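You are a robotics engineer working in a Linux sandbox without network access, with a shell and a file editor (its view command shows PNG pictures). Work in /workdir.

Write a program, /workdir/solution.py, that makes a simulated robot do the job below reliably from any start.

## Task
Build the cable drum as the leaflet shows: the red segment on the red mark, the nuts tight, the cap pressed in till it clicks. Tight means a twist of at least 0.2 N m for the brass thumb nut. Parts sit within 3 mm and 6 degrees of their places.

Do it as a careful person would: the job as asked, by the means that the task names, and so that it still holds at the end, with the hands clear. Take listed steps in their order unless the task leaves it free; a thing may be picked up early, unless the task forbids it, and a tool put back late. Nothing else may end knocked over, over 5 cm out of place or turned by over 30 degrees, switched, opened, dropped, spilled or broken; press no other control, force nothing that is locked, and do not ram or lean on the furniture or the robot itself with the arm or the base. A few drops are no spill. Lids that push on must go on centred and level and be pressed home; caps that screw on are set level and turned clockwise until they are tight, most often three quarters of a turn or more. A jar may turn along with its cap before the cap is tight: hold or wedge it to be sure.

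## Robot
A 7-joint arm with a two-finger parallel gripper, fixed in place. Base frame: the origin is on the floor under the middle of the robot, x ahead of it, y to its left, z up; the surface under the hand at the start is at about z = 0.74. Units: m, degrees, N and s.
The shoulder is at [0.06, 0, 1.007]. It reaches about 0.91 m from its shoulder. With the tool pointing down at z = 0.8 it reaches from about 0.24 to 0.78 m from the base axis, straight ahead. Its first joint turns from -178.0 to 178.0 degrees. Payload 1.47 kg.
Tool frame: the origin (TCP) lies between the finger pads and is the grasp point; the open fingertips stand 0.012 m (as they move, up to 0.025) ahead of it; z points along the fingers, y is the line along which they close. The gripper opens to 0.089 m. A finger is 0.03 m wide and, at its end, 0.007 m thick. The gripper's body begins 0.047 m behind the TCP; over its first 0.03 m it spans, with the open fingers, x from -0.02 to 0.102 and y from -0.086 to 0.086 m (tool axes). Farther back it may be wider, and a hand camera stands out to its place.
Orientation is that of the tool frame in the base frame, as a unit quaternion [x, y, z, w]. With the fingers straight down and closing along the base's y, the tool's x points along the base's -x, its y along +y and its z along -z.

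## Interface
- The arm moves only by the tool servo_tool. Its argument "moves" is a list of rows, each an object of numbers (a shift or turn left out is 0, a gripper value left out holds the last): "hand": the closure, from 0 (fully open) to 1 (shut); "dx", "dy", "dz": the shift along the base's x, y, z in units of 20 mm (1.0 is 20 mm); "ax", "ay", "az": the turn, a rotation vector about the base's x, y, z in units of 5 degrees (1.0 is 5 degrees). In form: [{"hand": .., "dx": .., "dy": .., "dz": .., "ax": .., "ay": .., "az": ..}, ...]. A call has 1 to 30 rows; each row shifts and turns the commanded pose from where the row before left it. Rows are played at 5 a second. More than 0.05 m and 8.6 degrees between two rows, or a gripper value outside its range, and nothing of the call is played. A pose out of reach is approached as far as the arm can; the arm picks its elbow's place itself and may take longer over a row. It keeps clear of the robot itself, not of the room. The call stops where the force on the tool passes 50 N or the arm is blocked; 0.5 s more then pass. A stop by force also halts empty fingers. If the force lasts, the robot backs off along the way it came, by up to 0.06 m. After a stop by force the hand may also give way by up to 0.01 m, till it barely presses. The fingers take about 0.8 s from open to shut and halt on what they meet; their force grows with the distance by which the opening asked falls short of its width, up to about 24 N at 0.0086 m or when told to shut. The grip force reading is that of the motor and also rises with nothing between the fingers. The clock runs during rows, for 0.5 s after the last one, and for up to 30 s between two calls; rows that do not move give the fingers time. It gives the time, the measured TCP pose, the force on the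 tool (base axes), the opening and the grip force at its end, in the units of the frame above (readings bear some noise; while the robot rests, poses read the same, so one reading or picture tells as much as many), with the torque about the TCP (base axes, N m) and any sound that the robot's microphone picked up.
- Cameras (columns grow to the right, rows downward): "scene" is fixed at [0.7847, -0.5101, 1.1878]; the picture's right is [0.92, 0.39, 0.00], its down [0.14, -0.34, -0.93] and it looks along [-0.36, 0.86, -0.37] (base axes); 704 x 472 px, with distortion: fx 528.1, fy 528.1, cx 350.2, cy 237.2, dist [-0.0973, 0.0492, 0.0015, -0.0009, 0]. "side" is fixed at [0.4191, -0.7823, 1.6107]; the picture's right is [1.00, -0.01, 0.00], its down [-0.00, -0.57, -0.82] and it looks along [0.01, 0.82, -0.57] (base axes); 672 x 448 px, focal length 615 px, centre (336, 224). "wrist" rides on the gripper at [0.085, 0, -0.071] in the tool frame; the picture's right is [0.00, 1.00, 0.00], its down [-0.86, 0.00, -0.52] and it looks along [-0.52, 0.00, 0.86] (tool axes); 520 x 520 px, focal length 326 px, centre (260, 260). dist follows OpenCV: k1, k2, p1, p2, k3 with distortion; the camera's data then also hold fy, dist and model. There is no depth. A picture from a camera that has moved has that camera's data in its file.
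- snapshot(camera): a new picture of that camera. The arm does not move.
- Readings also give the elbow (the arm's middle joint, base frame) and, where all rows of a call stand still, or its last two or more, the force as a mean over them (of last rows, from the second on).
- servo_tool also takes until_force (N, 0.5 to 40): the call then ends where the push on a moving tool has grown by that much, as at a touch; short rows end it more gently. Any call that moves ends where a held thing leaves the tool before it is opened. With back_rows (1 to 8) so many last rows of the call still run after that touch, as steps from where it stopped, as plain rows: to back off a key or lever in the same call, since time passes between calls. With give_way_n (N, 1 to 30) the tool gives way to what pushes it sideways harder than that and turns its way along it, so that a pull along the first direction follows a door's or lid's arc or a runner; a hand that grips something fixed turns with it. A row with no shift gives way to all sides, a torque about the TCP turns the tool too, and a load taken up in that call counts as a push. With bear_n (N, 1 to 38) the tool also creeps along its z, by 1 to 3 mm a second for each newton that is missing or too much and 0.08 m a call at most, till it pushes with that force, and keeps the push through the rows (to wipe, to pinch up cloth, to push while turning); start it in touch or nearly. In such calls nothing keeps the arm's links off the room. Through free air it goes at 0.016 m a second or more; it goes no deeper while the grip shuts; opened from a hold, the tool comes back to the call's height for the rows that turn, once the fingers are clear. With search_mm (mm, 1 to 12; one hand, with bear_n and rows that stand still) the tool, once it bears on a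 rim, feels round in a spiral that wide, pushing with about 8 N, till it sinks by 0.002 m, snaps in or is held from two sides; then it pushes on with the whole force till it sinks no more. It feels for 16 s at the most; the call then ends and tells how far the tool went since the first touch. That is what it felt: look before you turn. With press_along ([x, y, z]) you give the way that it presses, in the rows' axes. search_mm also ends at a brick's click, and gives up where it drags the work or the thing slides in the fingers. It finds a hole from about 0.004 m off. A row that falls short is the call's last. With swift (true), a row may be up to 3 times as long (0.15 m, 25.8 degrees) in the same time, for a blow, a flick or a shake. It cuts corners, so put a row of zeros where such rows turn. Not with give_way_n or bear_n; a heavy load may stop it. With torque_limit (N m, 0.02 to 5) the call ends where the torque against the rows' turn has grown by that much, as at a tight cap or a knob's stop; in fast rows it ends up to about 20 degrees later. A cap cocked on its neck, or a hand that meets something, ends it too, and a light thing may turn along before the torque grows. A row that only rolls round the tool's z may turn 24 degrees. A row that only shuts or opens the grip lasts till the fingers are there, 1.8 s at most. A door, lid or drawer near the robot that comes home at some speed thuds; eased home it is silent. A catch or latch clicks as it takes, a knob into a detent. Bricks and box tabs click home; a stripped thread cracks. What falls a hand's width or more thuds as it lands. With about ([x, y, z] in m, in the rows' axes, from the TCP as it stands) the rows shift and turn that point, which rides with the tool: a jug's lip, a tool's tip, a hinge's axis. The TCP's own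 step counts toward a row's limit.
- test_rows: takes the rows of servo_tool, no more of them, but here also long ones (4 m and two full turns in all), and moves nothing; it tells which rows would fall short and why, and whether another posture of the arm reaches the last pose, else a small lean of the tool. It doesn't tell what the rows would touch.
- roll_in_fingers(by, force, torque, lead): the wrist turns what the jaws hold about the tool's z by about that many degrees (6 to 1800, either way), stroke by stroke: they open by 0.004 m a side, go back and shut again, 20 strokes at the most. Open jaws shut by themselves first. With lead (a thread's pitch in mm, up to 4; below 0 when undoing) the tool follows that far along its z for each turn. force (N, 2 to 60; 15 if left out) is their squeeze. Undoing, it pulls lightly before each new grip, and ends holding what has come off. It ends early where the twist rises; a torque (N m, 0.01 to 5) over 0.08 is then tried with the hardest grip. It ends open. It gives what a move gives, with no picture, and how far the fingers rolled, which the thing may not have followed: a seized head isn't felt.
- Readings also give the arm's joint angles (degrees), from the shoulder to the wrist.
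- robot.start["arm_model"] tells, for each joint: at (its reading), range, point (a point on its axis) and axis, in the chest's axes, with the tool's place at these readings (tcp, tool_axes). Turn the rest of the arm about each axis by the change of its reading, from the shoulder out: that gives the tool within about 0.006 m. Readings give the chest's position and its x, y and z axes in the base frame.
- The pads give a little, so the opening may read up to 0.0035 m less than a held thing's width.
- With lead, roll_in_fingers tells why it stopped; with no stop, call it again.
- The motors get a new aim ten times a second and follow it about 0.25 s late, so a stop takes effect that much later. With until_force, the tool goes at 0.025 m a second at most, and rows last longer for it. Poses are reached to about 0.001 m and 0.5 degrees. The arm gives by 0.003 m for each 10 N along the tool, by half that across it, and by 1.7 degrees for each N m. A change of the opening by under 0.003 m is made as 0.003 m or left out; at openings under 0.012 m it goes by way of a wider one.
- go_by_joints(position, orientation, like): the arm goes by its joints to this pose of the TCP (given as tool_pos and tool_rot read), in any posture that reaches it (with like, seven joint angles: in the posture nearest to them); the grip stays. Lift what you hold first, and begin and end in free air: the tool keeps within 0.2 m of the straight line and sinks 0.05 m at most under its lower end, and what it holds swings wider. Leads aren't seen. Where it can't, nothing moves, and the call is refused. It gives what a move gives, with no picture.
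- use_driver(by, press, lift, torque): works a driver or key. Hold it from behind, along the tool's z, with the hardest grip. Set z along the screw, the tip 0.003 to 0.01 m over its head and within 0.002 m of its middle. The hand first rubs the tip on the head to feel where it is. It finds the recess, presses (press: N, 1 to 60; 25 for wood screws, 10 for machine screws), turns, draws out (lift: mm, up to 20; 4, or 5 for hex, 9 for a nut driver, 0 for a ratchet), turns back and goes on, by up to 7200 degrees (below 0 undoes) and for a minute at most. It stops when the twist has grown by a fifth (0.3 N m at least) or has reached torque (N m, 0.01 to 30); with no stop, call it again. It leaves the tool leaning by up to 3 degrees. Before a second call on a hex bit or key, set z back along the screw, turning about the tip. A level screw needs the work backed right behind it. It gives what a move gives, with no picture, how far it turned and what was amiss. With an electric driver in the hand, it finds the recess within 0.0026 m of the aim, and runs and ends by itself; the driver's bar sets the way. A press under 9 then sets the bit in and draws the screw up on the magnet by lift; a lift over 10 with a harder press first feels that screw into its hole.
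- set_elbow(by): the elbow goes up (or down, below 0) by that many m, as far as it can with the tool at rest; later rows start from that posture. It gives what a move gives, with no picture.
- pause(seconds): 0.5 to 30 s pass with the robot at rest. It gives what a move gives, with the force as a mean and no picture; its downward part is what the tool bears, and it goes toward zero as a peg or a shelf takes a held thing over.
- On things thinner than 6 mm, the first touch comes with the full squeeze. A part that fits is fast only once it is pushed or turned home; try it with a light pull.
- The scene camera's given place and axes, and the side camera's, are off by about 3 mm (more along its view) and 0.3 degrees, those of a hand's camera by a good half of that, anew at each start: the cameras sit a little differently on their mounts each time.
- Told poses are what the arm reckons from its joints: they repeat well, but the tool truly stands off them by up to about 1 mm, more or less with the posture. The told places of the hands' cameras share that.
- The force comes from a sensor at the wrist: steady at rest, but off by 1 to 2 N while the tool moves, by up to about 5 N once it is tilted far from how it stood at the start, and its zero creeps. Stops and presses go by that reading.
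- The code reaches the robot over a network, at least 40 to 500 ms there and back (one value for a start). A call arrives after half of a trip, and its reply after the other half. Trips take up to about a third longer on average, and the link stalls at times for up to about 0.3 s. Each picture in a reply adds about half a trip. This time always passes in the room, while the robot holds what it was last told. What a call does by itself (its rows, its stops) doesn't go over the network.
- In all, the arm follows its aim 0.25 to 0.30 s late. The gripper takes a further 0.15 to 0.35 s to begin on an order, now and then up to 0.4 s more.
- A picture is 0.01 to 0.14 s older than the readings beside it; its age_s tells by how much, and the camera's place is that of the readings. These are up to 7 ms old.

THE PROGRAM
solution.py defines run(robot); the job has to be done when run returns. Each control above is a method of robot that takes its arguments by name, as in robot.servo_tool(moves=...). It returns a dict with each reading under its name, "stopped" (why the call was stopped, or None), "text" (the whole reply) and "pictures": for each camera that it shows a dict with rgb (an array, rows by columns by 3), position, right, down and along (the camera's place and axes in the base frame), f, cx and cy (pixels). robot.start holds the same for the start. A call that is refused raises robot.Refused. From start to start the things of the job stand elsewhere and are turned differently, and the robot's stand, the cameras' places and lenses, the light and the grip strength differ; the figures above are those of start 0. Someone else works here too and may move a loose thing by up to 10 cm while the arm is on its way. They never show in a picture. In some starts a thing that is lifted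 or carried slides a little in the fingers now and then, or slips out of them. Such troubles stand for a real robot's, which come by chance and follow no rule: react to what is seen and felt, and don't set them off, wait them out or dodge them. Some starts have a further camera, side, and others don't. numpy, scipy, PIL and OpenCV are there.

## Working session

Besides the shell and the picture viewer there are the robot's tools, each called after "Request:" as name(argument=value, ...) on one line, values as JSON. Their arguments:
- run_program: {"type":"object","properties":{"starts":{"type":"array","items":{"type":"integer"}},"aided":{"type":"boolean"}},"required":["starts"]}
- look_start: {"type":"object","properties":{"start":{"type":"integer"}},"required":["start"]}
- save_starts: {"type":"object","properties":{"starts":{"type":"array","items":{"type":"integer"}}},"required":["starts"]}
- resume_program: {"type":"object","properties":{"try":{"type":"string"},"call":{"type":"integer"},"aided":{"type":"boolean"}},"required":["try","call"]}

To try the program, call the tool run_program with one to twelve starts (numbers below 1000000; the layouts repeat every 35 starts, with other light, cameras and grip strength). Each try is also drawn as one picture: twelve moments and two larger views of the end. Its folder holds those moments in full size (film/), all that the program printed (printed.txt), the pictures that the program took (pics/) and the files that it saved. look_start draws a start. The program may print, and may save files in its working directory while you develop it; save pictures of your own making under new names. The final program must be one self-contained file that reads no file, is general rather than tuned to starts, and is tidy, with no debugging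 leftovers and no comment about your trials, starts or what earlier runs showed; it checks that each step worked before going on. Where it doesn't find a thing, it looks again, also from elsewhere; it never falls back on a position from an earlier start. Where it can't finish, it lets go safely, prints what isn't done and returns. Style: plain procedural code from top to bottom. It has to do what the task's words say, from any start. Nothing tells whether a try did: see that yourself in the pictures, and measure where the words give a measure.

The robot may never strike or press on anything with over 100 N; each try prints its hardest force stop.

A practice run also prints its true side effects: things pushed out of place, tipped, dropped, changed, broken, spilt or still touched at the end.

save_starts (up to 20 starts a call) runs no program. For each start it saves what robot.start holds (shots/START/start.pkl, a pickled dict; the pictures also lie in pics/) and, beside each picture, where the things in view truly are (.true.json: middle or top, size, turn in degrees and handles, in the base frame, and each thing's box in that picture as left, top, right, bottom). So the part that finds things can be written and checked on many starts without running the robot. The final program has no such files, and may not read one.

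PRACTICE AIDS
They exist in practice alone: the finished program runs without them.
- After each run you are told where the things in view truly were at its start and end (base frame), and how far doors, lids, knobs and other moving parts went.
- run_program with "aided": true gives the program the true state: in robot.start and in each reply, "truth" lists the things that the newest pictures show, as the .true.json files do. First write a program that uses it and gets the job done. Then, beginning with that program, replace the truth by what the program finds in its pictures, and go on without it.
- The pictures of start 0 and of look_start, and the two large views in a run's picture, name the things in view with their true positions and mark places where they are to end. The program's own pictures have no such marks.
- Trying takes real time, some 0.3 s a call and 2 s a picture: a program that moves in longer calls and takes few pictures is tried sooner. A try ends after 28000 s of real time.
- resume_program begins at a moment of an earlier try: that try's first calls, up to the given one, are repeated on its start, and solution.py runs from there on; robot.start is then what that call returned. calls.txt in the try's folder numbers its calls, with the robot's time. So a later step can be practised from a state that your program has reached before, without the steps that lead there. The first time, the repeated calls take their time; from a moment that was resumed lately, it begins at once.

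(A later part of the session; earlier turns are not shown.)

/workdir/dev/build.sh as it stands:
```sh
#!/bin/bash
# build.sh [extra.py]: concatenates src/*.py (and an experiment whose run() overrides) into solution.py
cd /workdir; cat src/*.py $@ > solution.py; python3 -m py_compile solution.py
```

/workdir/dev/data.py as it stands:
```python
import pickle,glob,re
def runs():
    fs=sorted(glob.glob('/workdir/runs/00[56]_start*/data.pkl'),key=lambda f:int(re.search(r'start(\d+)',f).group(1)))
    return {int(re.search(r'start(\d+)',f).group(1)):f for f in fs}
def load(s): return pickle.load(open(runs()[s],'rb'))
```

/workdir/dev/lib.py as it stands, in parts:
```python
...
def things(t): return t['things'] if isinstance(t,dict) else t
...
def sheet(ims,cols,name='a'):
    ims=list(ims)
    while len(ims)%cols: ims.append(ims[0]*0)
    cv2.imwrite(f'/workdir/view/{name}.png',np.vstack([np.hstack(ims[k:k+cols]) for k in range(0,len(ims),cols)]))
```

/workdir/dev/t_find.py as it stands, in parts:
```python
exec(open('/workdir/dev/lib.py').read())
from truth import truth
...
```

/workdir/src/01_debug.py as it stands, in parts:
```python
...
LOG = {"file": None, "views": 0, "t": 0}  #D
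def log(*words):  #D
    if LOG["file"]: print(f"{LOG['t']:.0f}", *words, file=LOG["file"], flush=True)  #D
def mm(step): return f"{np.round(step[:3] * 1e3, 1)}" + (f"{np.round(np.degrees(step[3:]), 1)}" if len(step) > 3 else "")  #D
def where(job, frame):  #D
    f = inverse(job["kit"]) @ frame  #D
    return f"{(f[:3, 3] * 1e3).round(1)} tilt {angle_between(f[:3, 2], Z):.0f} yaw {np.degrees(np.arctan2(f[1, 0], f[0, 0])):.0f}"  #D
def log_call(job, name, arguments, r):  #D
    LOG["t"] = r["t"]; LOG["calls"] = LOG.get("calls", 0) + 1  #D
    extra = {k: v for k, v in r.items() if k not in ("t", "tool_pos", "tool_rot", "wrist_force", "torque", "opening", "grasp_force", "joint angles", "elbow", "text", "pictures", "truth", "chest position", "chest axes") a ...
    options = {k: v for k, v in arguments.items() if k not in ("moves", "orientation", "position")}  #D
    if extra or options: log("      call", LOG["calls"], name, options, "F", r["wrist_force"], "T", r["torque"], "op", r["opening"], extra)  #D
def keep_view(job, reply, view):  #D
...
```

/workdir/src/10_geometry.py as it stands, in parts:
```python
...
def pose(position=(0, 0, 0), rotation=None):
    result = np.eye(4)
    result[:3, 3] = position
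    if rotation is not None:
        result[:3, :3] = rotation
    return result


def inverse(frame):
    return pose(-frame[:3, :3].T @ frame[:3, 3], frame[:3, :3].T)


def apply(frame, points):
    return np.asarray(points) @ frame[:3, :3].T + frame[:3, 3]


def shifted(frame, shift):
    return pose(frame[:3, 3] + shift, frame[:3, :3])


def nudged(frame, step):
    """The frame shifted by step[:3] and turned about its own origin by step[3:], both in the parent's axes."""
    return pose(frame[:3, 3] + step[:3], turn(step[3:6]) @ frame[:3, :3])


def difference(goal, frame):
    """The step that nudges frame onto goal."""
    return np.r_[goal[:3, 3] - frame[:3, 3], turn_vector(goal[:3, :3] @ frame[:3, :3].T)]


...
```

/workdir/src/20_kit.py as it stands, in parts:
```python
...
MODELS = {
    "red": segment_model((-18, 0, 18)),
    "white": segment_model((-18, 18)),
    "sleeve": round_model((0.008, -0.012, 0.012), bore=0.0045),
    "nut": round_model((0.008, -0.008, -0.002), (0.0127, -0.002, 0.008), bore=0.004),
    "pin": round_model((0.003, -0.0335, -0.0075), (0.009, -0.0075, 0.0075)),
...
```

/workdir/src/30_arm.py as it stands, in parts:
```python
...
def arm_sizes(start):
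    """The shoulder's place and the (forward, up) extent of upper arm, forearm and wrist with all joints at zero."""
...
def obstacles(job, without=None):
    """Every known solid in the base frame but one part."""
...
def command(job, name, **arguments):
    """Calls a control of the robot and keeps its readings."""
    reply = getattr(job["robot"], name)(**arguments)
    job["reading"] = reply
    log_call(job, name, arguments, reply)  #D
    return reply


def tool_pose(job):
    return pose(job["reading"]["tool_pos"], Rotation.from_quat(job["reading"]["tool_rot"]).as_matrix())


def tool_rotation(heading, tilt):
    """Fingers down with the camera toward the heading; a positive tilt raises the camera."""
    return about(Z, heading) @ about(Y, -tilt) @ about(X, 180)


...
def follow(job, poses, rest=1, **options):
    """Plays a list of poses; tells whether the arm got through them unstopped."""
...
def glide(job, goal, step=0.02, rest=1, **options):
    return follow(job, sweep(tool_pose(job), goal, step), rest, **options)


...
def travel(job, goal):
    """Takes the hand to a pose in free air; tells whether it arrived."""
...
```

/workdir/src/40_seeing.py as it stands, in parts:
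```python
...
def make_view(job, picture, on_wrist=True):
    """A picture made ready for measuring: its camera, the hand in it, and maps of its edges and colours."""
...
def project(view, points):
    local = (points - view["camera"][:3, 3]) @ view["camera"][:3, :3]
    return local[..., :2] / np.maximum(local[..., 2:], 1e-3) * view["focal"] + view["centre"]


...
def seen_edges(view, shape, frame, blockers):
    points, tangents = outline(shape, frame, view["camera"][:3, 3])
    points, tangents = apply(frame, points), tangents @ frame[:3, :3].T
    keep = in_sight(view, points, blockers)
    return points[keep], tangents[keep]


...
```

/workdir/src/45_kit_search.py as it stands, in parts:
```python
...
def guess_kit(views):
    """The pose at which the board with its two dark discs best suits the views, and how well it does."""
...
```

```bash
cd /workdir; cut -c1-190 runs/007_start0/log.txt | grep -v "seed" | head -150
```

```text
7       call 1 servo_tool {} F [-0.6, 0.2, 0.1] T [-0.05, -0.08, -0.03] op 0.0887 {'mean force': [-0.16, 0.06, 0.28], "joints allow a turn about the tool's z of": [200.0, -160.0]}
11       call 3 servo_tool {} F [-0.4, 0.5, 0.1] T [-0.09, -0.05, 0.0] op 0.0887 {'mean force': [-0.26, 0.24, 0.33], "joints allow a turn about the tool's z of": [110.0, -250.0]}
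15       call 5 servo_tool {} F [0.1, -0.2, -0.1] T [0.02, 0.01, 0.0] op 0.0887 {'mean force': [-0.05, -0.02, 0.26], "joints allow a turn about the tool's z of": [190.0, -170.0]}
19       call 7 servo_tool {} F [-0.2, -0.2, 0.1] T [0.03, -0.03, 0.0] op 0.0887 {'mean force': [-0.2, -0.22, 0.18], "joints allow a turn about the tool's z of": [270.0, -90.0]}
19 kit 0.77 [507.33 315.92 752.68] [-2.5  0.6 -1. ][ 0.2 -0.3  0. ]
20       call 9 servo_tool {} F [-0.2, -0.1, 0.0] T [0.0, -0.03, 0.01] op 0.0887 {'mean force': [-0.13, -0.2, 0.16], "joints allow a turn about the tool's z of": [270.0, -90.0]}
24       call 10 servo_tool {} F [0.1, -0.3, 0.3] T [0.02, 0.03, 0.02] op 0.0887 {'mean force': [-0.09, 0.1, 0.18], "joints allow a turn about the tool's z of": [150.0, -200.0]}
27       call 12 servo_tool {} F [-0.3, 0.1, 0.1] T [-0.03, -0.02, -0.01] op 0.0887 {'mean force': [-0.22, 0.3, 0.31], "joints allow a turn about the tool's z of": [160.0, -240.0]}
30       call 14 servo_tool {} F [-0.5, 0.2, -0.1] T [-0.03, -0.07, -0.03] op 0.0887 {'mean force': [-0.45, 0.01, 0.1], "joints allow a turn about the tool's z of": [110.0, -250.0]}
32       call 16 servo_tool {} F [-0.4, 0.0, 0.1] T [-0.01, -0.04, -0.02] op 0.0887 {'mean force': [-0.03, -0.04, 0.14], "joints allow a turn about the tool's z of": [120.0, -230.0]}
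35       call 18 servo_tool {} F [-0.4, -0.1, 0.2] T [-0.01, -0.04, -0.02] op 0.0887 {'mean force': [-0.55, 0.04, 0.24], "joints allow a turn about the tool's z of": [120.0, -260.0]}
37       call 20 servo_tool {} F [-0.5, -0.1, 0.0] T [0.0, -0.07, 0.0] op 0.0887 {'mean force': [-0.22, -0.24, 0.13], "joints allow a turn about the tool's z of": [110.0, -280.0]}
40       call 22 servo_tool {} F [-0.3, 0.2, 0.1] T [-0.04, -0.03, -0.01] op 0.0887 {'mean force': [0.11, -0.05, 0.11], "joints allow a turn about the tool's z of": [100.0, -310.0]}
44       call 24 servo_tool {} F [-0.5, 0.6, 0.4] T [-0.12, -0.05, -0.04] op 0.0887 {'mean force': [-0.4, 0.23, 0.39], "joints allow a turn about the tool's z of": [280.0, -150.0]}
47       call 26 servo_tool {} F [-0.1, 0.1, 0.4] T [-0.05, -0.02, -0.02] op 0.0887 {"joints allow a turn about the tool's z of": [270.0, -170.0]}
49       call 27 go_by_joints {'like': [-6.900638128330457, -28.191497813379154, -0.0, 134.47376169119812, 25.279250069520867, 65.59048903451067, -75.8575492366498]} F [0.1, -0.1, 0.0] T [0.
52       call 28 servo_tool {} F [0.1, -0.2, 0.4] T [-0.02, 0.04, 0.01] op 0.0887 {'mean force': [0.02, -0.13, 0.17], "joints allow a turn about the tool's z of": [280.0, -90.0]}
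54       call 30 servo_tool {} F [-0.1, 0.1, 0.3] T [-0.05, 0.01, -0.02] op 0.0887 {'mean force': [0.04, 0.0, 0.36], "joints allow a turn about the tool's z of": [250.0, -90.0]}
57       call 32 servo_tool {} F [-0.2, 0.3, 0.3] T [-0.07, 0.01, -0.03] op 0.0887 {'mean force': [0.14, -0.06, 0.3], "joints allow a turn about the tool's z of": [270.0, -90.0]}
57 found cheek 0 [255.  -0.  13.] tilt 0 yaw -0
57 found white 0.8 [-352.1 -104.7   12.2] tilt 0 yaw 89
57 found white 0.77 [-386.7   55.6   11.9] tilt 18 yaw -35
57 found white 0.77 [-280.9  -45.5   12.5] tilt 0 yaw 89
57 found white 0.76 [-189.9 -110.2   12.5] tilt 0 yaw -179
57 found white 0.71 [-189.8   49.8   12.2] tilt 0 yaw 178
57 found red 0.67 [-189.9  -30.5   12.3] tilt 0 yaw -178
57 found cap 0.8 [ 260.3 -139.5   15.1] tilt 0 yaw 45
57 found pin 0.72 [ 335.2 -137.3   33.6] tilt 0 yaw 45
57 found nut 0.69 [ -39.6 -147.2    8.4] tilt 0 yaw 45
57 found nut 0.64 [  85.3 -134.     8.2] tilt 0 yaw 45
57 found nut 0.63 [ 194.3 -158.7    8.3] tilt 0 yaw 45
57 found sleeve 0.65 [-295.2   37.6   12.3] tilt 0 yaw 45
57 found sleeve 0.57 [-295.9 -164.6   12.1] tilt 0 yaw 45
57 found sleeve 0.54 [-219.9 -152.4   12.3] tilt 0 yaw 45
57 STEP red 35
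93       call 34 servo_tool {} F [0.1, -0.8, -0.1] T [0.11, 0.01, 0.06] op 0.0887 {"joints allow a turn about the tool's z of": [80.0, -230.0]}
94       call 35 servo_tool {} F [-0.1, -0.1, 0.1] T [-0.01, 0.0, 0.01] op 0.0887 {"joints allow a turn about the tool's z of": [80.0, -240.0]}
97       call 37 servo_tool {} F [-0.2, 0.1, -0.2] T [-0.02, -0.03, -0.02] op 0.0887 {"joints allow a turn about the tool's z of": [60.0, -210.0]}
99       call 38 go_by_joints {'like': [49.86289395665321, 9.444930797900223, 0.0, 91.51713355698298, 9.968698622406071, 80.95182190623348, 78.11970004037282]} F [0.0, -0.1, 0.3] T [0.02, -0
102       call 39 servo_tool {} F [0.0, 0.1, 0.5] T [-0.02, -0.01, -0.01] op 0.0887 {'mean force': [0.19, 0.18, 0.19], "joints allow a turn about the tool's z of": [110.0, -290.0]}
102  inspect red [16, 17] 0.72 [-190.2  -30.4   12.3] tilt 0 yaw -178 moved [-0.2  0.3 -0.1]
102  plan 0.1 (np.float64(0.0), {'width': 0.0236, 'tilt': 0, 'aside': 0, 'cost': 0.0}, '[  0.  -82.2  67. ] tilt 180 yaw -0')
106       call 41 servo_tool {} F [0.3, 0.3, 0.3] T [-0.05, 0.03, 0.01] op 0.0395 {'mean force': [0.17, 0.07, 0.41], "joints allow a turn about the tool's z of": [110.0, -290.0]}
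108       call 42 servo_tool {} F [0.0, -0.1, 0.4] T [0.01, 0.0, 0.0] op 0.0395 {'mean force': [0.17, 0.03, 0.22], "joints allow a turn about the tool's z of": [100.0, -310.0]}
108  last look 18 0.8 [0.2 0.4 0. ][0. 0. 0.]
110       call 44 servo_tool {'until_force': 8} F [0.2, -0.2, 0.2] T [0.03, 0.03, 0.0] op 0.0395 {"joints allow a turn about the tool's z of": [110.0, -310.0]}
112       call 45 servo_tool {'until_force': 8} F [0.5, 0.1, 0.0] T [-0.02, 0.07, 0.0] op 0.0395 {'mean force': [0.1, 0.08, 0.1], "joints allow a turn about the tool's z of": [110.0, -310.0]
112  at grasp [-0.2 -0.2  0.2][-0.1 -0.1 -0.1]
113       call 46 servo_tool {} F [0.3, 0.3, 0.1] T [-0.05, 0.01, 0.01] op 0.024 {'mean force': [0.36, 0.12, -0.03], "joints allow a turn about the tool's z of": [110.0, -310.0]}
113  gripped 0.024 23.5 [0.3, 0.3, 0.1]
115       call 47 servo_tool {} F [0.1, 0.0, -0.5] T [0.01, 0.01, -0.01] op 0.024 {"joints allow a turn about the tool's z of": [110.0, -310.0]}
118       call 48 servo_tool {} F [0.2, 0.0, -0.3] T [-0.01, 0.03, 0.0] op 0.024 {"joints allow a turn about the tool's z of": [100.0, -250.0]}
118   grip 19 0.8 [ 0.3  0.2 -0.1][-0.1  0.2 -0.1]
118   line up [-0.  -0.1  0. ][-0. -0.  0.] 0.67 off [ 0.4 -0.2  0.3][0.4 0.1 0.1]
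120       call 50 servo_tool {'until_force': 6} F [-0.4, 0.2, -0.1] T [-0.03, -0.07, -0.01] op 0.024 {"joints allow a turn about the tool's z of": [100.0, -260.0]}
120   down [ -0.9   0.8 -15.8][-0.  -0.  -0.1] [-0.4, 0.2, -0.1]
121       call 51 servo_tool {'until_force': 6} F [1.1, -1.3, -0.8] T [-0.06, -0.07, 0.0] op 0.024 {"joints allow a turn about the tool's z of": [100.0, -260.0]}
121   down [ 0.2 -0.3 -8.3][ 0.1  0.1 -0.1] [1.1, -1.3, -0.8]
122       call 52 servo_tool {'until_force': 6} F [-0.6, -1.1, 2.5] T [0.0, -0.08, 0.02] op 0.024 {"joints allow a turn about the tool's z of": [140.0, -260.0]}
122   down [-0.  -0.5  0.4][-0.  -0.  -0.1] [-0.6, -1.1, 2.5]
122   end [-0.  -0.5  0.4][-0.  -0.  -0.1] [-0.6, -1.1, 2.5]
124       call 53 servo_tool {} F [0.0, 0.0, -0.1] T [0.0, 0.0, 0.0] op 0.0312 {'mean force': [-0.26, -0.39, 1.09], "joints allow a turn about the tool's z of": [140.0, -260.0]}
125       call 54 servo_tool {} F [0.1, 0.0, 0.2] T [-0.01, 0.01, -0.01] op 0.0312 {"joints allow a turn about the tool's z of": [100.0, -250.0]}
125 STEP white 39
131       call 56 servo_tool {} F [0.4, 0.1, 0.4] T [-0.05, 0.05, 0.02] op 0.0312 {'mean force': [0.19, 0.16, 0.22], "joints allow a turn about the tool's z of": [240.0, -100.0]}
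136       call 58 servo_tool {} F [0.0, 0.2, 0.2] T [-0.04, -0.01, -0.01] op 0.0312 {'mean force': [0.13, 0.17, 0.16], "joints allow a turn about the tool's z of": [100.0, -260.0]}
136  inspect white [21, 22] 0.79 [-352.  -104.9   12.2] tilt 0 yaw 89 moved [-0.1 -0.2 -0. ]
136  plan 0.1 (np.float64(0.0), {'width': 0.0236, 'tilt': 0, 'aside': 0, 'cost': 0.0}, '[ 0.  82.2 67. ] tilt 180 yaw -0')
140       call 60 servo_tool {} F [0.1, 0.2, -0.1] T [-0.04, 0.0, 0.0] op 0.04 {'mean force': [-0.02, 0.24, 0.04], "joints allow a turn about the tool's z of": [100.0, -260.0]}
143       call 61 servo_tool {} F [0.1, 0.1, 0.3] T [-0.02, 0.02, 0.0] op 0.04 {'mean force': [-0.04, 0.09, 0.17], "joints allow a turn about the tool's z of": [150.0, -240.0]}
143  last look 23 0.74 [-0.1  0.   0. ][-0.  0.  0.]
145       call 63 servo_tool {'until_force': 8} F [-0.3, -0.1, 0.1] T [0.01, -0.05, 0.0] op 0.04 {"joints allow a turn about the tool's z of": [160.0, -250.0]}
147       call 64 servo_tool {'until_force': 8} F [-0.3, 0.1, 0.5] T [-0.03, -0.04, 0.0] op 0.04 {'mean force': [-0.06, 0.17, 0.27], "joints allow a turn about the tool's z of": [160.0, -250
147  at grasp [-0.3 -0.5 -0.6][ 0.  -0.1 -0.2]
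148       call 65 servo_tool {} F [-0.3, 0.1, 0.3] T [-0.01, -0.06, 0.0] op 0.024 {'mean force': [-0.2, -0.11, 0.41], "joints allow a turn about the tool's z of": [160.0, -250.0]}
148  gripped 0.024 23.9 [-0.3, 0.1, 0.3]
150       call 66 servo_tool {} F [-0.4, -0.1, -0.3] T [0.01, -0.05, -0.01] op 0.024 {"joints allow a turn about the tool's z of": [150.0, -240.0]}
152       call 67 servo_tool {} F [-0.2, 0.3, 0.6] T [-0.05, -0.04, -0.02] op 0.0 {'stopped': 'stopped in row 7: the held thing left the tool; the commanded pose is now the measured one', "j
154       call 68 servo_tool {} F [0.3, 0.3, -0.1] T [-0.05, 0.03, -0.01] op 0.0 {"joints allow a turn about the tool's z of": [130.0, -220.0]}
156       call 69 go_by_joints {'like': [36.40877211851895, 35.04942938815077, 0.0, 54.08544227916649, 0.09234453430048976, 90.83164975974432, 81.80989386375187]} F [-0.1, 0.5, -0.2] T [-0.0
159       call 70 servo_tool {} F [-0.1, -0.1, -0.2] T [0.01, -0.02, 0.0] op 0.0 {'mean force': [0.0, -0.06, -0.11], "joints allow a turn about the tool's z of": [110.0, -280.0]}
159  LOST
164       call 71 servo_tool {} F [-0.4, 0.0, 0.1] T [-0.02, -0.04, -0.03] op 0.0 {'mean force': [-0.24, 0.25, 0.31], "joints allow a turn about the tool's z of": [190.0, -230.0]}
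167       call 73 servo_tool {} F [-0.4, 0.2, -0.3] T [-0.04, -0.05, 0.0] op 0.0 {'mean force': [-0.1, 0.01, 0.1], "joints allow a turn about the tool's z of": [100.0, -280.0]}
167  inspect white [24, 25] 0.75 [-386.8   55.7   11.2] tilt 18 yaw -35 moved [-0.   0.1 -0.7]
167  plan 0.1 (np.float64(0.98), {'width': 0.0236, 'tilt': 12, 'aside': 0, 'cost': 0.4}, '[ 4.2 82.2 66.6] tilt 168 yaw 180')
172       call 75 servo_tool {} F [-0.3, 0.3, -0.2] T [-0.05, -0.04, -0.01] op 0.04 {'mean force': [-0.2, 0.15, -0.17], "joints allow a turn about the tool's z of": [100.0, -280.0]}
177       call 76 servo_tool {} F [0.0, 0.2, 0.3] T [-0.03, 0.0, -0.01] op 0.04 {'mean force': [0.18, 0.08, 0.24], "joints allow a turn about the tool's z of": [220.0, -170.0]}
177  last look 26 0.73 [ 0.2 -0.3  0. ][-0.  -0.  -0.1]
179       call 78 servo_tool {'until_force': 8} F [-0.3, -0.1, 0.2] T [0.0, -0.04, 0.0] op 0.04 {"joints allow a turn about the tool's z of": [220.0, -170.0]}
180       call 79 servo_tool {'until_force': 8} F [-0.2, 0.1, 0.5] T [-0.02, -0.01, -0.01] op 0.04 {'mean force': [-0.19, 0.0, 0.42], "joints allow a turn about the tool's z of": [220.0, -17
180  at grasp [ 0.4 -0.3 -0.8][-0.1  0.3  0.2]
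182       call 80 servo_tool {} F [-0.1, -0.1, 0.4] T [0.03, 0.0, 0.0] op 0.024 {'mean force': [-0.21, -0.02, 0.49], "joints allow a turn about the tool's z of": [220.0, -170.0]}
182  gripped 0.024 23.4 [-0.1, -0.1, 0.4]
183       call 81 servo_tool {} F [-0.6, -0.4, -0.6] T [0.04, -0.09, 0.0] op 0.024 {"joints allow a turn about the tool's z of": [220.0, -170.0]}
188       call 82 servo_tool {} F [0.3, 0.2, 0.0] T [-0.05, 0.03, 0.0] op 0.024 {"joints allow a turn about the tool's z of": [290.0, -100.0]}
188   grip 27 0.73 [ 0.3  0.  -0.1][-0.  -0.1  0.2]
188   line up [-0.3 -0.1  0. ][ 0. -0.  0.] 0.78 off [-0.5 -0.7 -0.1][-0.1  0.   0.2]
188    settle [-0.5 -0.6 -0.1][-0.1  0.   0.2]
190       call 84 servo_tool {} F [0.0, 0.0, -0.5] T [-0.01, -0.01, -0.01] op 0.024 {'mean force': [0.17, -0.1, -0.24], "joints allow a turn about the tool's z of": [290.0, -100.0]}
190    settle [ 0.7 -0.6  0.4][-0.1 -0.1 -0.3]
191       call 85 servo_tool {} F [-0.1, 0.2, -0.4] T [-0.04, -0.03, -0.01] op 0.024 {'mean force': [-0.02, 0.08, -0.35], "joints allow a turn about the tool's z of": [290.0, -100.0]}
191    settle [-0.9  0.4 -0.2][-0.1  0.   0.2]
192       call 86 servo_tool {} F [0.1, -0.3, -0.2] T [0.02, 0.02, -0.02] op 0.024 {'mean force': [0.08, 0.0, -0.43], "joints allow a turn about the tool's z of": [290.0, -100.0]}
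192    settle [ 0.5 -0.3  0.1][-0.1  0.   0.2]
194       call 87 servo_tool {} F [0.2, -0.1, -0.4] T [0.0, 0.03, -0.01] op 0.024 {'mean force': [0.14, -0.05, -0.28], "joints allow a turn about the tool's z of": [290.0, -90.0]}
194   grip 28 0.75 [-0.5  0.2 -0.2][ 0.  -0.2  0.1]
194   line up [-0.2 -0.1  0. ][ 0. -0. -0.] 0.76 off [-0.2  0.7  0.3][ 0.4  0.2 -0.2]
194    settle [-0.1  0.5  0.3][ 0.4  0.2 -0.2]
195       call 89 servo_tool {} F [0.2, 0.1, -0.1] T [-0.03, 0.01, 0.0] op 0.024 {'mean force': [0.1, 0.19, -0.19], "joints allow a turn about the tool's z of": [290.0, -100.0]}
195    settle [-0.2  0.  -0.5][ 0.2 -0.5 -0.3]
196       call 90 servo_tool {} F [-0.2, -0.2, -0.2] T [0.01, -0.04, -0.02] op 0.024 {'mean force': [-0.18, -0.3, -0.24], "joints allow a turn about the tool's z of": [290.0, -100.0]}
196    settle [ 0.  -0.1 -0. ][-0.  -0.   0.3]
196   grip 29 0.74 [ 0.5 -0.1 -0.1][-0.   0.1  0. ]
196   line up [-0.4 -0.1  0. ][ 0. -0.  0.] 0.76 off [ 0.2 -0.3 -0.2][-0.1 -0.1  0.3]
198       call 92 servo_tool {'until_force': 6} F [-0.2, -0.1, 0.0] T [0.01, -0.04, -0.02] op 0.024 {"joints allow a turn about the tool's z of": [290.0, -100.0]}
198   down [ -0.3   0.5 -15.5][-0.1 -0.1  0.3] [-0.2, -0.1, 0.0]
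199       call 93 servo_tool {'until_force': 6} F [0.2, 0.2, -0.2] T [-0.07, 0.0, 0.01] op 0.024 {"joints allow a turn about the tool's z of": [300.0, -100.0]}
199   down [ 0.3 -0.2 -8.5][-0.3  0.5 -0.3] [0.2, 0.2, -0.2]
200       call 94 servo_tool {'until_force': 6} F [-2.0, -1.7, 4.0] T [-0.05, 0.05, -0.02] op 0.024 {"joints allow a turn about the tool's z of": [300.0, -100.0]}
200   down [-0.2 -0.5 -0.1][ 0.1 -0.3 -0.1] [-2.0, -1.7, 4.0]
200   end [-0.2 -0.5 -0.1][ 0.1 -0.3 -0.1] [-2.0, -1.7, 4.0]
202       call 95 servo_tool {} F [0.1, 0.1, 0.4] T [-0.03, 0.01, 0.0] op 0.0307 {'mean force': [0.0, 0.03, 0.37], "joints allow a turn about the tool's z of": [300.0, -100.0]}
204       call 96 servo_tool {} F [0.0, 0.1, 0.3] T [-0.02, 0.0, -0.02] op 0.0307 {"joints allow a turn about the tool's z of": [290.0, -90.0]}
204 STEP white 45
208       call 98 servo_tool {} F [-0.1, 0.0, 0.4] T [-0.02, -0.01, -0.01] op 0.0307 {"joints allow a turn about the tool's z of": [230.0, -190.0]}
213       call 100 servo_tool {} F [0.3, 0.1, 0.0] T [-0.02, 0.04, -0.01] op 0.0307 {'mean force': [0.12, -0.08, 0.0], "joints allow a turn about the tool's z of": [110.0, -290.0]}
213  inspect white [31, 32] 0.7 [-280.6  -45.7   12.4] tilt 0 yaw 89 moved [ 0.1 -0.4 -0.1]
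213  plan 0.1 (np.float64(1.66), {'width': 0.0236, 'tilt': -12, 'aside': 0, 'cost': 0.9}, '[67.3 47.3 66.6] tilt 168 yaw -52')
217       call 102 servo_tool {} F [0.1, 0.0, 0.3] T [-0.01, 0.01, -0.02] op 0.04 {'mean force': [0.19, 0.1, 0.04], "joints allow a turn about the tool's z of": [110.0, -290.0]}
220       call 103 servo_tool {} F [-0.1, 0.1, 0.2] T [0.0, -0.04, 0.0] op 0.04 {'mean force': [-0.04, 0.07, 0.08], "joints allow a turn about the tool's z of": [170.0, -220.0]}
220  last look 33 0.74 [-0.  -0.2  0. ][-0.  0. -0.]
222       call 105 servo_tool {'until_force': 8} F [-0.3, 0.3, 1.4] T [-0.04, -0.12, 0.02] op 0.0395 {'stopped': "stopped in row 4: the force on the tool changed by as much as was asked; the
224       call 106 servo_tool {'until_force': 8} F [0.0, 0.1, 0.3] T [-0.03, 0.05, -0.01] op 0.04 {'stopped': "stopped in row 3: the force on the tool changed by as much as was asked; the co
224  at grasp [ -2.5  -5.5 -19.2][-0.6  0.1 -0.1]
225       call 107 servo_tool {} F [-0.1, -0.2, -0.5] T [0.02, -0.01, -0.02] op 0.04 {"joints allow a turn about the tool's z of": [170.0, -220.0]}
228       call 108 servo_tool {} F [-0.4, 0.4, 0.4] T [-0.06, -0.03, -0.03] op 0.04 {'mean force': [-0.4, 0.05, 0.34], "joints allow a turn about the tool's z of": [120.0, -260.0]}
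231       call 110 servo_tool {} F [-0.2, 0.3, -0.2] T [-0.05, -0.04, 0.0] op 0.04 {'mean force': [-0.27, 0.23, -0.17], "joints allow a turn about the tool's z of": [100.0, -250.0]}
231  inspect white [34, 35] 0.57 [-183.  -110.4   17.5] tilt 9 yaw -175 moved [ 4.8 -5.   5. ]
231  plan 0.1 (np.float64(0.43), {'width': 0.0236, 'tilt': -12, 'aside': 0, 'cost': 0.4}, '[69.1 44.7 66.6] tilt 168 yaw 120')
235       call 112 servo_tool {} F [-0.3, 0.1, -0.3] T [-0.02, -0.04, -0.01] op 0.04 {'mean force': [-0.21, 0.28, -0.22], "joints allow a turn about the tool's z of": [100.0, -250.0]}
236       call 113 servo_tool {} F [0.0, 0.6, 0.3] T [-0.09, -0.02, 0.0] op 0.04 {'mean force': [0.09, 0.52, -0.13], "joints allow a turn about the tool's z of": [80.0, -310.0]}
236  last look 36 0.36 [-0.1 -0.5 -0. ][ 0.  -0.  -0.5]
238       call 115 servo_tool {'until_force': 8} F [-0.3, 0.3, 0.3] T [-0.04, -0.05, -0.01] op 0.04 {"joints allow a turn about the tool's z of": [80.0, -310.0]}
240       call 116 servo_tool {'until_force': 8} F [-0.1, 0.2, 0.0] T [-0.03, -0.02, 0.0] op 0.04 {'mean force': [0.05, 0.25, 0.02], "joints allow a turn about the tool's z of": [80.0, -310.
240  at grasp [-0.1 -0.1 -0.6][ 0.2 -0.1  0.1]
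241       call 117 servo_tool {} F [-0.3, 0.0, 0.8] T [-0.01, -0.07, 0.0] op 0.024 {'mean force': [-0.23, 0.2, 0.28], "joints allow a turn about the tool's z of": [80.0, -310.0]}
241  gripped 0.024 24.1 [-0.3, 0.0, 0.8]
243       call 118 servo_tool {} F [0.0, 0.4, -0.8] T [-0.07, 0.0, 0.0] op 0.024 {"joints allow a turn about the tool's z of": [80.0, -310.0]}
248       call 119 servo_tool {} F [-0.2, 0.1, -0.6] T [0.0, -0.04, 0.0] op 0.024 {"joints allow a turn about the tool's z of": [240.0, -150.0]}
```

```bash
cd /workdir && python3 - <<'E'
p='/workdir/src/01_debug.py'; s=open(p).read()
s=s.replace('"chest position", "chest axes")','"chest position", "chest axes", "mean force", "joints allow a turn about the tool\'s z of")')
s=s.replace('''    options = {k: v for k, v in arguments.items() if k not in ("moves", "orientation", "position")}  #D
    if extra or options: log("      call", LOG["calls"], name, options, "F", r["wrist_force"], "T", r["torque"], "op", r["opening"], extra)  #D''','''    options = {k: v for k, v in arguments.items() if k not in ("moves", "orientation", "position", "like", "until_force")}  #D
    if extra.get("stopped"): extra["stopped"] = extra["stopped"].replace("stopped in ", "").replace("; the commanded pose is now the measured one", "").replace("the force on the tool changed by as much as was asked", "touch")  #D
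    if extra or options or name != "servo_tool": log("      call", LOG["calls"], name.replace("servo_tool", ""), options or "", "F", r["wrist_force"], extra)  #D''')
s=s.replace('def mm(step): return f"{np.round(step[:3] * 1e3, 1)}" + (f"{np.round(np.degrees(step[3:]), 1)}" if len(step) > 3 else "")','def mm(step): return "[" + " ".join(f"{x * 1e3:.1f}" for x in step[:3]) + (" | " + " ".join(f"{x:.1f}" for x in np.degrees(step[3:])) if len(step) > 3 else "") + "]"')
s=s.replace('return f"{(f[:3, 3] * 1e3).round(1)} tilt','return f"{mm(f[:3, 3])} tilt')
open(p,'w').write(s)
E
grep -v "seed\|call" runs/007_start0/log.txt | awk '$1>241' | cut -c1-110 | head -50; grep -c . runs/007_start0/calls.txt; grep -i "thud\|sound" runs/007_start0/log.txt | cut -c1-400 | head -3
```

```text
248   grip 37 0.17 [0.7 0.  0. ][ 0.  -0.4 -0. ]
248   line up [0.  0.2 0. ][-0. -0.  0.] 0.58 off [-0.5 -0.1  0. ][ 0.4 -0.1  0.1]
248    settle [-0.6 -0.2  0.1][ 0.4 -0.1  0.1]
250    settle [ 0.6 -0.   0.3][-0.1 -0.2  0.2]
251    settle [-0.1 -0.5 -0.3][ 0.1  0.4 -0.3]
252    settle [-0.4  0.2  0.3][-0.1 -0.2  0.1]
253   grip 38 0.16 [-0.3  0.   0. ][ 0.  -0.3  0.1]
253   line up [-0.2  0.2  0. ][-0. -0.  0.] 0.56 off [-0.5  0.5  0.1][ 0.2 -0.3  0.3]
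253    settle [-0.6  0.5  0.1][ 0.2 -0.3  0.3]
255    settle [ 1.  -0.1 -0.7][ 0.4  0.3 -0.2]
256    settle [-0.2 -0.4  0.4][-0.1  0.1 -0.3]
257    settle [-0.3  0.1 -0.1][-0.   0.2  0.3]
258   grip 39 0.18 [-0.2 -0.1  0. ][0.1 0.  0. ]
258   line up [-0.2  0.2  0. ][-0. -0.  0.] 0.58 off [-0.1  0.2  0.2][ 0.1 -0.4 -0.2]
260   end [ -0.1  -0.1 -21.9][-0.4  0.1  0.2] [-0.1, 0.4, -0.6]
263 STEP white 52
270  inspect white [41, 42] 0.05 [-188.8   67.    12. ] tilt 0 yaw 47 moved [12.9 11.5 -0.3]
282  inspect white [43, 44] 0.71 [-279.4  -45.5   12.2] tilt 0 yaw 90 moved [ 0.9 -0.7 -0.2]
282  plan 0.1 (np.float64(0.0), {'width': 0.0236, 'tilt': 0, 'aside': 0, 'cost': 0.0}, '[-71.2  41.1  67. ] ti
290  last look 45 0.76 [-0.2 -0.5  0. ][-0.  0.  0.]
293  at grasp [  0.3  -2.5 -16.5][-0.1 -0.4  0.1]
302  inspect white [46, 47] 0.73 [-279.5  -45.3   12.3] tilt 0 yaw 90 moved [0.1 0.2 0.1]
302  plan 0.1 (np.float64(0.0), {'width': 0.0236, 'tilt': 0, 'aside': 0, 'cost': 0.0}, '[-71.2  41.1  67. ] ti
309  last look 48 0.78 [-0.1 -0.5  0. ][-0.   0.   0.1]
312  at grasp [ -0.7  -1.4 -16.2][-0. -0. -0.]
322  inspect white [49, 50] 0.73 [-278.7  -45.5   12.3] tilt 0 yaw 90 moved [ 0.4 -0.6 -0. ]
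322  plan 0.1 (np.float64(0.0), {'width': 0.0236, 'tilt': 0, 'aside': 0, 'cost': 0.0}, '[-71.2  41.1  67. ] ti
329  last look 51 0.77 [-0.6 -0.1  0. ][-0.  0.  0.]
332  at grasp [ -2.3  -2.7 -11.9][-0.8 -0.1 -0. ]
346  inspect white [52, 53] 0.72 [-273.1  -44.3   12.3] tilt 0 yaw 91 moved [ 4.8 -3.1  0. ]
346  plan 0.1 (np.float64(0.0), {'width': 0.0236, 'tilt': 0, 'aside': 0, 'cost': 0.0}, '[-71.2  41.1  67. ] ti
353  last look 54 0.75 [-0.2 -0.1  0. ][-0.  0.  0.]
356  at grasp [ -0.2  -1.6 -16.8][-0.5  0.2  0. ]
181
152       call 67 servo_tool {} F [-0.2, 0.3, 0.6] T [-0.05, -0.04, -0.02] op 0.0 {'stopped': 'stopped in row 7: the held thing left the tool; the commanded pose is now the measured one', "joints allow a turn about the tool's z of": [140.0, -250.0], 'heard': 'thud', 'stopped in row 7': 'the held thing left the tool; the commanded pose is now the measured one'}
```

```bash
cd /workdir && cat >> dev/lib.py <<'E'
def saved(run):
    "views of a try: list of (job,view,truth); index n-1"
    out=[]; f=open(glob.glob(f'/workdir/runs/{run}')[0]+'/views.pkl','rb')
    while True:
        try: out.append(pickle.load(f))
        except EOFError: return out
def revive(entry):
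    p,job,truth=entry; p=dict(p); p['rgb']=cv2.imdecode(p['rgb'],1); v=make_view(job,p); v['truth']=truth and things(truth); return job,v
E
cat > dev/v.py <<'E'
#!/usr/bin/env python3
# v.py run n n n ... [-s size] [-c cols] [-z]: saved wrist views with the believed parts drawn (-z: zoom on the TCP)
exec(open('/workdir/dev/lib.py').read())
A=sys.argv[2:]; size=380; cols=4; zoom='-z' in A; raw='-r' in A; A=[a for a in A if a not in('-z','-r')]
if '-s' in A: i=A.index('-s'); size=int(A[i+1]); del A[i:i+2]
if '-c' in A: i=A.index('-c'); cols=int(A[i+1]); del A[i:i+2]
ims=[]; run=sys.argv[1]; S=saved(run)
for a in A:
    if '_' in a: S=saved(a); continue
    job,v=revive(S[int(a)-1]); k=size/(260 if zoom else 520); o=np.array([130,190]) if zoom else np.zeros(2)
    im=cv2.warpAffine(v['image'][...,::-1].astype(np.uint8),np.c_[np.eye(2)*k,-o*k+(k-1)/2],(size,size),flags=cv2.INTER_CUBIC)
    for p in [] if raw else job['parts']:
        fr=v['tool']@job['grip'] if p is job['held'] else p['pose']
        for q in ((project(v,seen_edges(v,MODELS[p['kind']],fr,obstacles(job,p))[0])-o+.5)*k-.5).round().astype(int):
            if (q>=0).all() and (q<size).all(): im[q[1],q[0]]=(255,0,255) if p is job['held'] else (0,255,0)
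    cv2.putText(im,a,(3,16),0,.6,(0,255,255),2); ims.append(im)
sheet(ims,min(cols,len(ims)))
E
chmod +x dev/v.py; dev/v.py 007_start0 19 31 33 34 37 40 45 54
```

```text
(no output)
```

View /workdir/view/a.png

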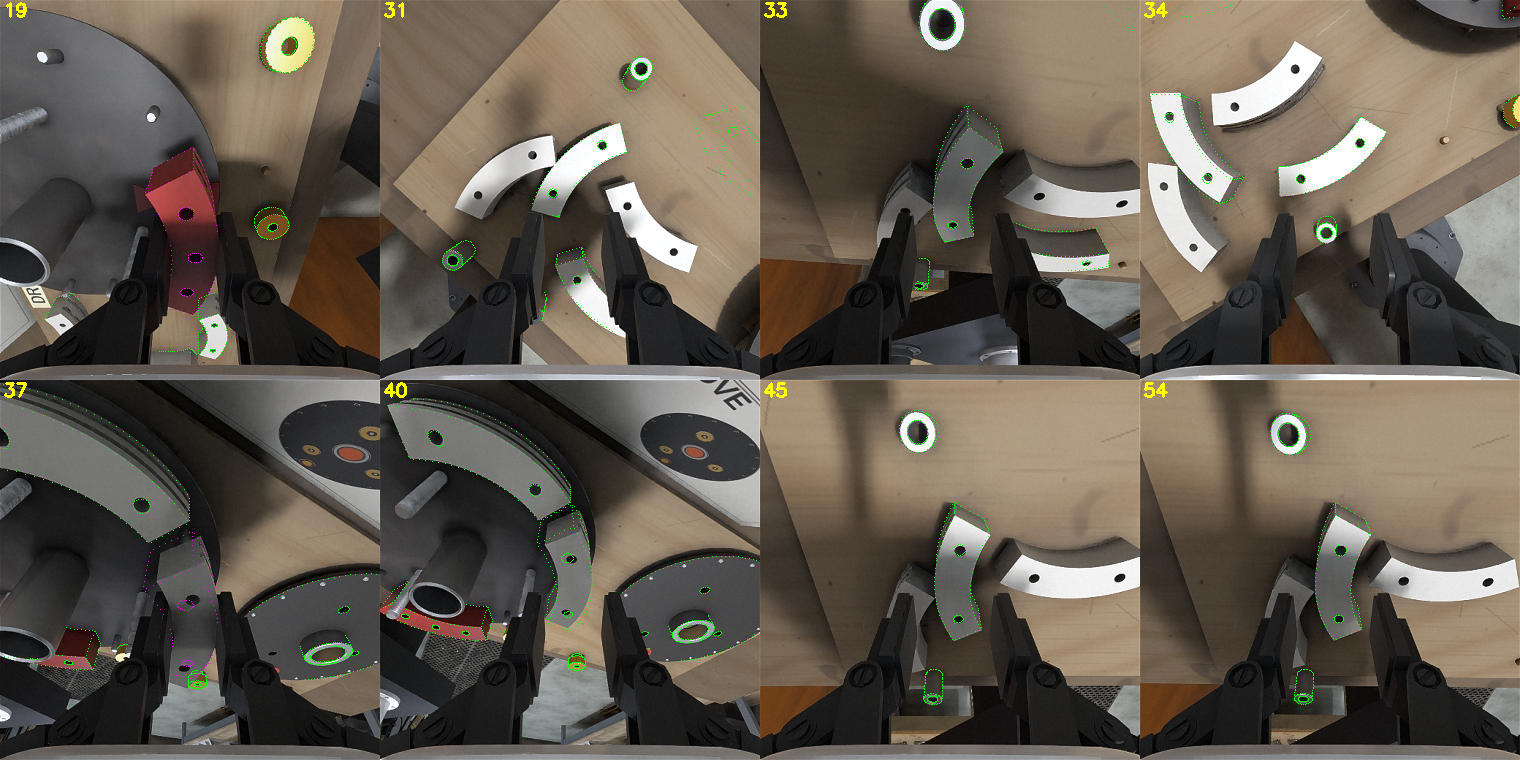

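```bash
cd /workdir
cat > dev/x_fine.py <<'E'

def run(robot):
    start = robot.start
    job = {"robot": robot, "reading": start, "arm": arm_sizes(start), "parts": [], "held": None, "mount": np.eye(4)}
    job["kit"], _ = guess_kit([make_view(job, picture) for picture in start["pictures"].values()])
    rng=np.random.default_rng(0); out={}
    G=job["kit"]@pose((0,-.08,.16),tool_rotation(0,0)); travel(job,G)
    def err(g): return difference(g,tool_pose(job))
    def rec(k,e): out.setdefault(k,[]).append(e)
    for rep in range(10):
        for name,gain,n,rest in (('g1 r0',1,1,0),('g1 r2',1,1,2),('g1 r8',1,1,8),('g.5 r0',.5,1,0),('g.5 r2',.5,1,2),('g1 n5',1,5,0)):
            p=tool_pose(job); d=np.r_[rng.normal(0,.0005,3),rng.normal(0,.003,3)]; g=nudged(p,d)
            follow(job,[nudged(p,d*gain*(k+1)/n) for k in range(n)],rest); rec(name,np.r_[err(g),d])
        for name,step,rest,opt in (('dn4 r0',.004,0,{}),('dn4 r2',.004,2,{}),('dn4 r8',.004,8,{}),('dn1.5 r0',.0015,0,{}),('dn10 r1',.01,1,{}),('dn4 r0 uf',.004,0,dict(until_force=6)),('dn2 r2 uf',.002,2,dict(until_force=6))):
            glide(job,G); g=shifted(G,-Z*.012); glide(job,g,step,rest,**opt); rec(name,np.r_[err(g),np.zeros(6)])
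        p=tool_pose(job); command(job,'servo_tool',moves=[{}]*3); rec('zero',np.r_[err(p),np.zeros(6)])
        p=tool_pose(job); command(job,'pause',seconds=3); rec('pause',np.r_[err(p),np.zeros(6)])
    for k,v in out.items():
        v=np.array(v); e=v[:,:3]*1e3; d=v[:,6:9]*1e3
        print(k,'mean',e.mean(0).round(2),'sd',e.std(0).round(2),'rot',np.degrees(v[:,3:6]).std(0).round(2),'slope',round((e*d).sum()/((d*d).sum()+1e-9),2))
E
dev/build.sh dev/x_fine.py
```

```text
(no output)
```

Request:
run_program(starts=[0], aided=true)

```text
start 0: the program ran to its end; ended at 346 s after 222 calls; force stops 0; side effects: none; picture: runs/008_start0/film.png
truly, at the start (base frame, m): red rim segment middle [0.355, 0.433, 0.765], turned -43.0 degrees; white rim segment middle [0.28, 0.48, 0.765], turned -136.0 degrees; white rim segment middle [0.411, 0.489, 0.765], turned -47.0 degrees; white rim segment middle [0.269, 0.628, 0.763], turned 100.0 degrees; white rim segment middle [0.298, 0.376, 0.765], turned -44.0 degrees; white rim segment middle [0.188, 0.488, 0.765], turned -136.0 degrees; top drum cheek middle [0.687, 0.136, 0.771], turned -45.0 degrees; spacer sleeve middle [0.182, 0.409, 0.766], turned 127.0 degrees; spacer sleeve middle [0.244, 0.364, 0.766], turned 123.0 degrees; spacer sleeve middle [0.325, 0.551, 0.766], turned -119.0 degrees; anchor pin middle [0.646, -0.019, 0.776], turned -45.0 degrees; brass thumb nut middle [0.375, 0.24, 0.761], turned -72.0 degrees; brass thumb nut middle [0.472, 0.161, 0.761], turned 71.0 degrees; brass thumb nut middle [0.532, 0.066, 0.761], turned 120.0 degrees; shaft cap middle [0.592, 0.033, 0.763], turned -45.0 degrees; drum hub middle [0.507, 0.316, 0.798], turned -45.0 degrees
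truly, at the end (base frame, m): red rim segment middle [0.355, 0.433, 0.765], turned -43.0 degrees; white rim segment middle [0.28, 0.48, 0.765], turned -136.0 degrees; white rim segment middle [0.411, 0.489, 0.765], turned -47.0 degrees; white rim segment middle [0.269, 0.628, 0.763], turned 100.0 degrees; white rim segment middle [0.298, 0.376, 0.765], turned -44.0 degrees; white rim segment middle [0.188, 0.488, 0.765], turned -136.0 degrees; top drum cheek middle [0.687, 0.136, 0.771], turned -45.0 degrees; spacer sleeve middle [0.182, 0.409, 0.766], turned 127.0 degrees; spacer sleeve middle [0.244, 0.364, 0.766], turned 123.0 degrees; spacer sleeve middle [0.325, 0.551, 0.766], turned -119.0 degrees; anchor pin middle [0.646, -0.019, 0.776], turned -45.0 degrees; brass thumb nut middle [0.375, 0.24, 0.761], turned -72.0 degrees; brass thumb nut middle [0.472, 0.161, 0.761], turned 71.0 degrees; brass thumb nut middle [0.532, 0.066, 0.761], turned 120.0 degrees; shaft cap middle [0.592, 0.033, 0.763], turned -45.0 degrees; drum hub middle [0.507, 0.316, 0.798], turned -45.0 degrees
g1 r0 mean [ 0.16 -0.26  0.15] sd [0.29 0.24 0.55] rot [0.23 0.07 0.15] slope 0.16
g1 r2 mean [-0.13  0.08 -0.22] sd [0.36 0.5  0.48] rot [0.19 0.21 0.19] slope 0.0
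g1 r8 mean [-0.02 -0.01 -0.1 ] sd [0.32 0.34 0.48] rot [0.21 0.15 0.17] slope 0.3
g.5 r0 mean [0.08 0.1  0.03] sd [0.42 0.48 0.59] rot [0.2  0.13 0.16] slope 0.51
g.5 r2 mean [ 0.1  -0.05 -0.06] sd [0.4  0.47 0.58] rot [0.21 0.15 0.17] slope 0.69
g1 n5 mean [0.08 0.12 0.1 ] sd [0.55 0.4  0.49] rot [0.13 0.31 0.2 ] slope 0.2
dn4 r0 mean [-0.25 -0.14  0.13] sd [0.21 0.52 0.38] rot [0.15 0.16 0.06] slope 0.0
dn4 r2 mean [-0.06  0.    0.11] sd [0.37 0.44 0.31] rot [0.24 0.19 0.06] slope 0.0
dn4 r8 mean [-0.16 -0.1   0.32] sd [0.23 0.26 0.26] rot [0.16 0.14 0.18] slope 0.0
dn1.5 r0 mean [-0.36  0.    0.26] sd [0.38 0.29 0.37] rot [0.17 0.15 0.17] slope 0.0
dn10 r1 mean [-0.08 -0.33  0.18] sd [0.35 0.38 0.48] rot [0.13 0.15 0.15] slope 0.0
dn4 r0 uf mean [-0.1   0.09  0.39] sd [0.39 0.38 0.3 ] rot [0.21 0.15 0.15] slope 0.0
dn2 r2 uf mean [-0.23  0.22  0.13] sd [0.33 0.36 0.49] rot [0.19 0.22 0.16] slope 0.0
zero mean [-0.03  0.   -0.12] sd [0.06 0.   0.06] rot [0.02 0.04 0.07] slope 0.0
pause mean [0. 0. 0.] sd [0. 0. 0.] rot [0.   0.   0.04] slope 0.0
```

```bash
cd /workdir
dev/v.py 007_start0 34 35 36 -s 500; python3 - <<'E'
exec(open('/workdir/dev/lib.py').read())
S=saved('007_start0')
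for n in range(1,55):
    p,job,T=S[n-1]; 
    L=[apply(inverse(job['kit']),t['centre'])[:2].__mul__(1e3).round().tolist() for t in things(T) if t['name']=='white rim segment']
    if n in(5,15,16,17,21,22,24,25,31,32,33,34,35,36): print(n,job['reading']['t'],L)
E
```

```text
5 24.4 [[-277.0, -45.0], [-191.0, 54.0], [-389.0, 51.0], [-190.0, -106.0], [-347.0, -105.0]]
15 57.0 [[-277.0, -45.0], [-191.0, 54.0], [-389.0, 51.0], [-190.0, -106.0], [-347.0, -105.0]]
16 94.1 [[-277.0, -45.0], [-191.0, 54.0], [-389.0, 51.0], [-190.0, -106.0], [-347.0, -105.0]]
17 101.8 [[-277.0, -45.0], [-191.0, 54.0], [-389.0, 51.0], [-190.0, -106.0], [-347.0, -105.0]]
21 131.2 [[-277.0, -45.0], [-191.0, 54.0], [-389.0, 51.0], [-190.0, -106.0], [-347.0, -105.0]]
22 136.2 [[-277.0, -45.0], [-191.0, 54.0], [-389.0, 51.0], [-190.0, -106.0], [-347.0, -105.0]]
24 163.6 [[-276.0, -46.0], [-205.0, -37.0], [-389.0, 51.0], [-190.0, -106.0], [-312.0, -86.0]]
25 167.4 [[-276.0, -46.0], [-205.0, -37.0], [-389.0, 51.0], [-190.0, -106.0], [-312.0, -86.0]]
31 208.3 [[-276.0, -46.0], [-205.0, -37.0], [-0.0, 79.0], [-190.0, -106.0], [-312.0, -86.0]]
32 212.9 [[-276.0, -46.0], [-205.0, -37.0], [-0.0, 79.0], [-190.0, -106.0], [-312.0, -86.0]]
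33 220.3 [[-276.0, -46.0], [-205.0, -37.0], [-0.0, 79.0], [-190.0, -106.0], [-312.0, -86.0]]
34 227.7 [[-275.0, -46.0], [-205.0, -37.0], [-0.0, 79.0], [-190.0, -106.0], [-311.0, -86.0]]
35 230.8 [[-275.0, -46.0], [-205.0, -37.0], [-0.0, 79.0], [-190.0, -106.0], [-311.0, -86.0]]
36 236.3 [[-275.0, -46.0], [-205.0, -37.0], [-0.0, 79.0], [-190.0, -106.0], [-311.0, -86.0]]
```

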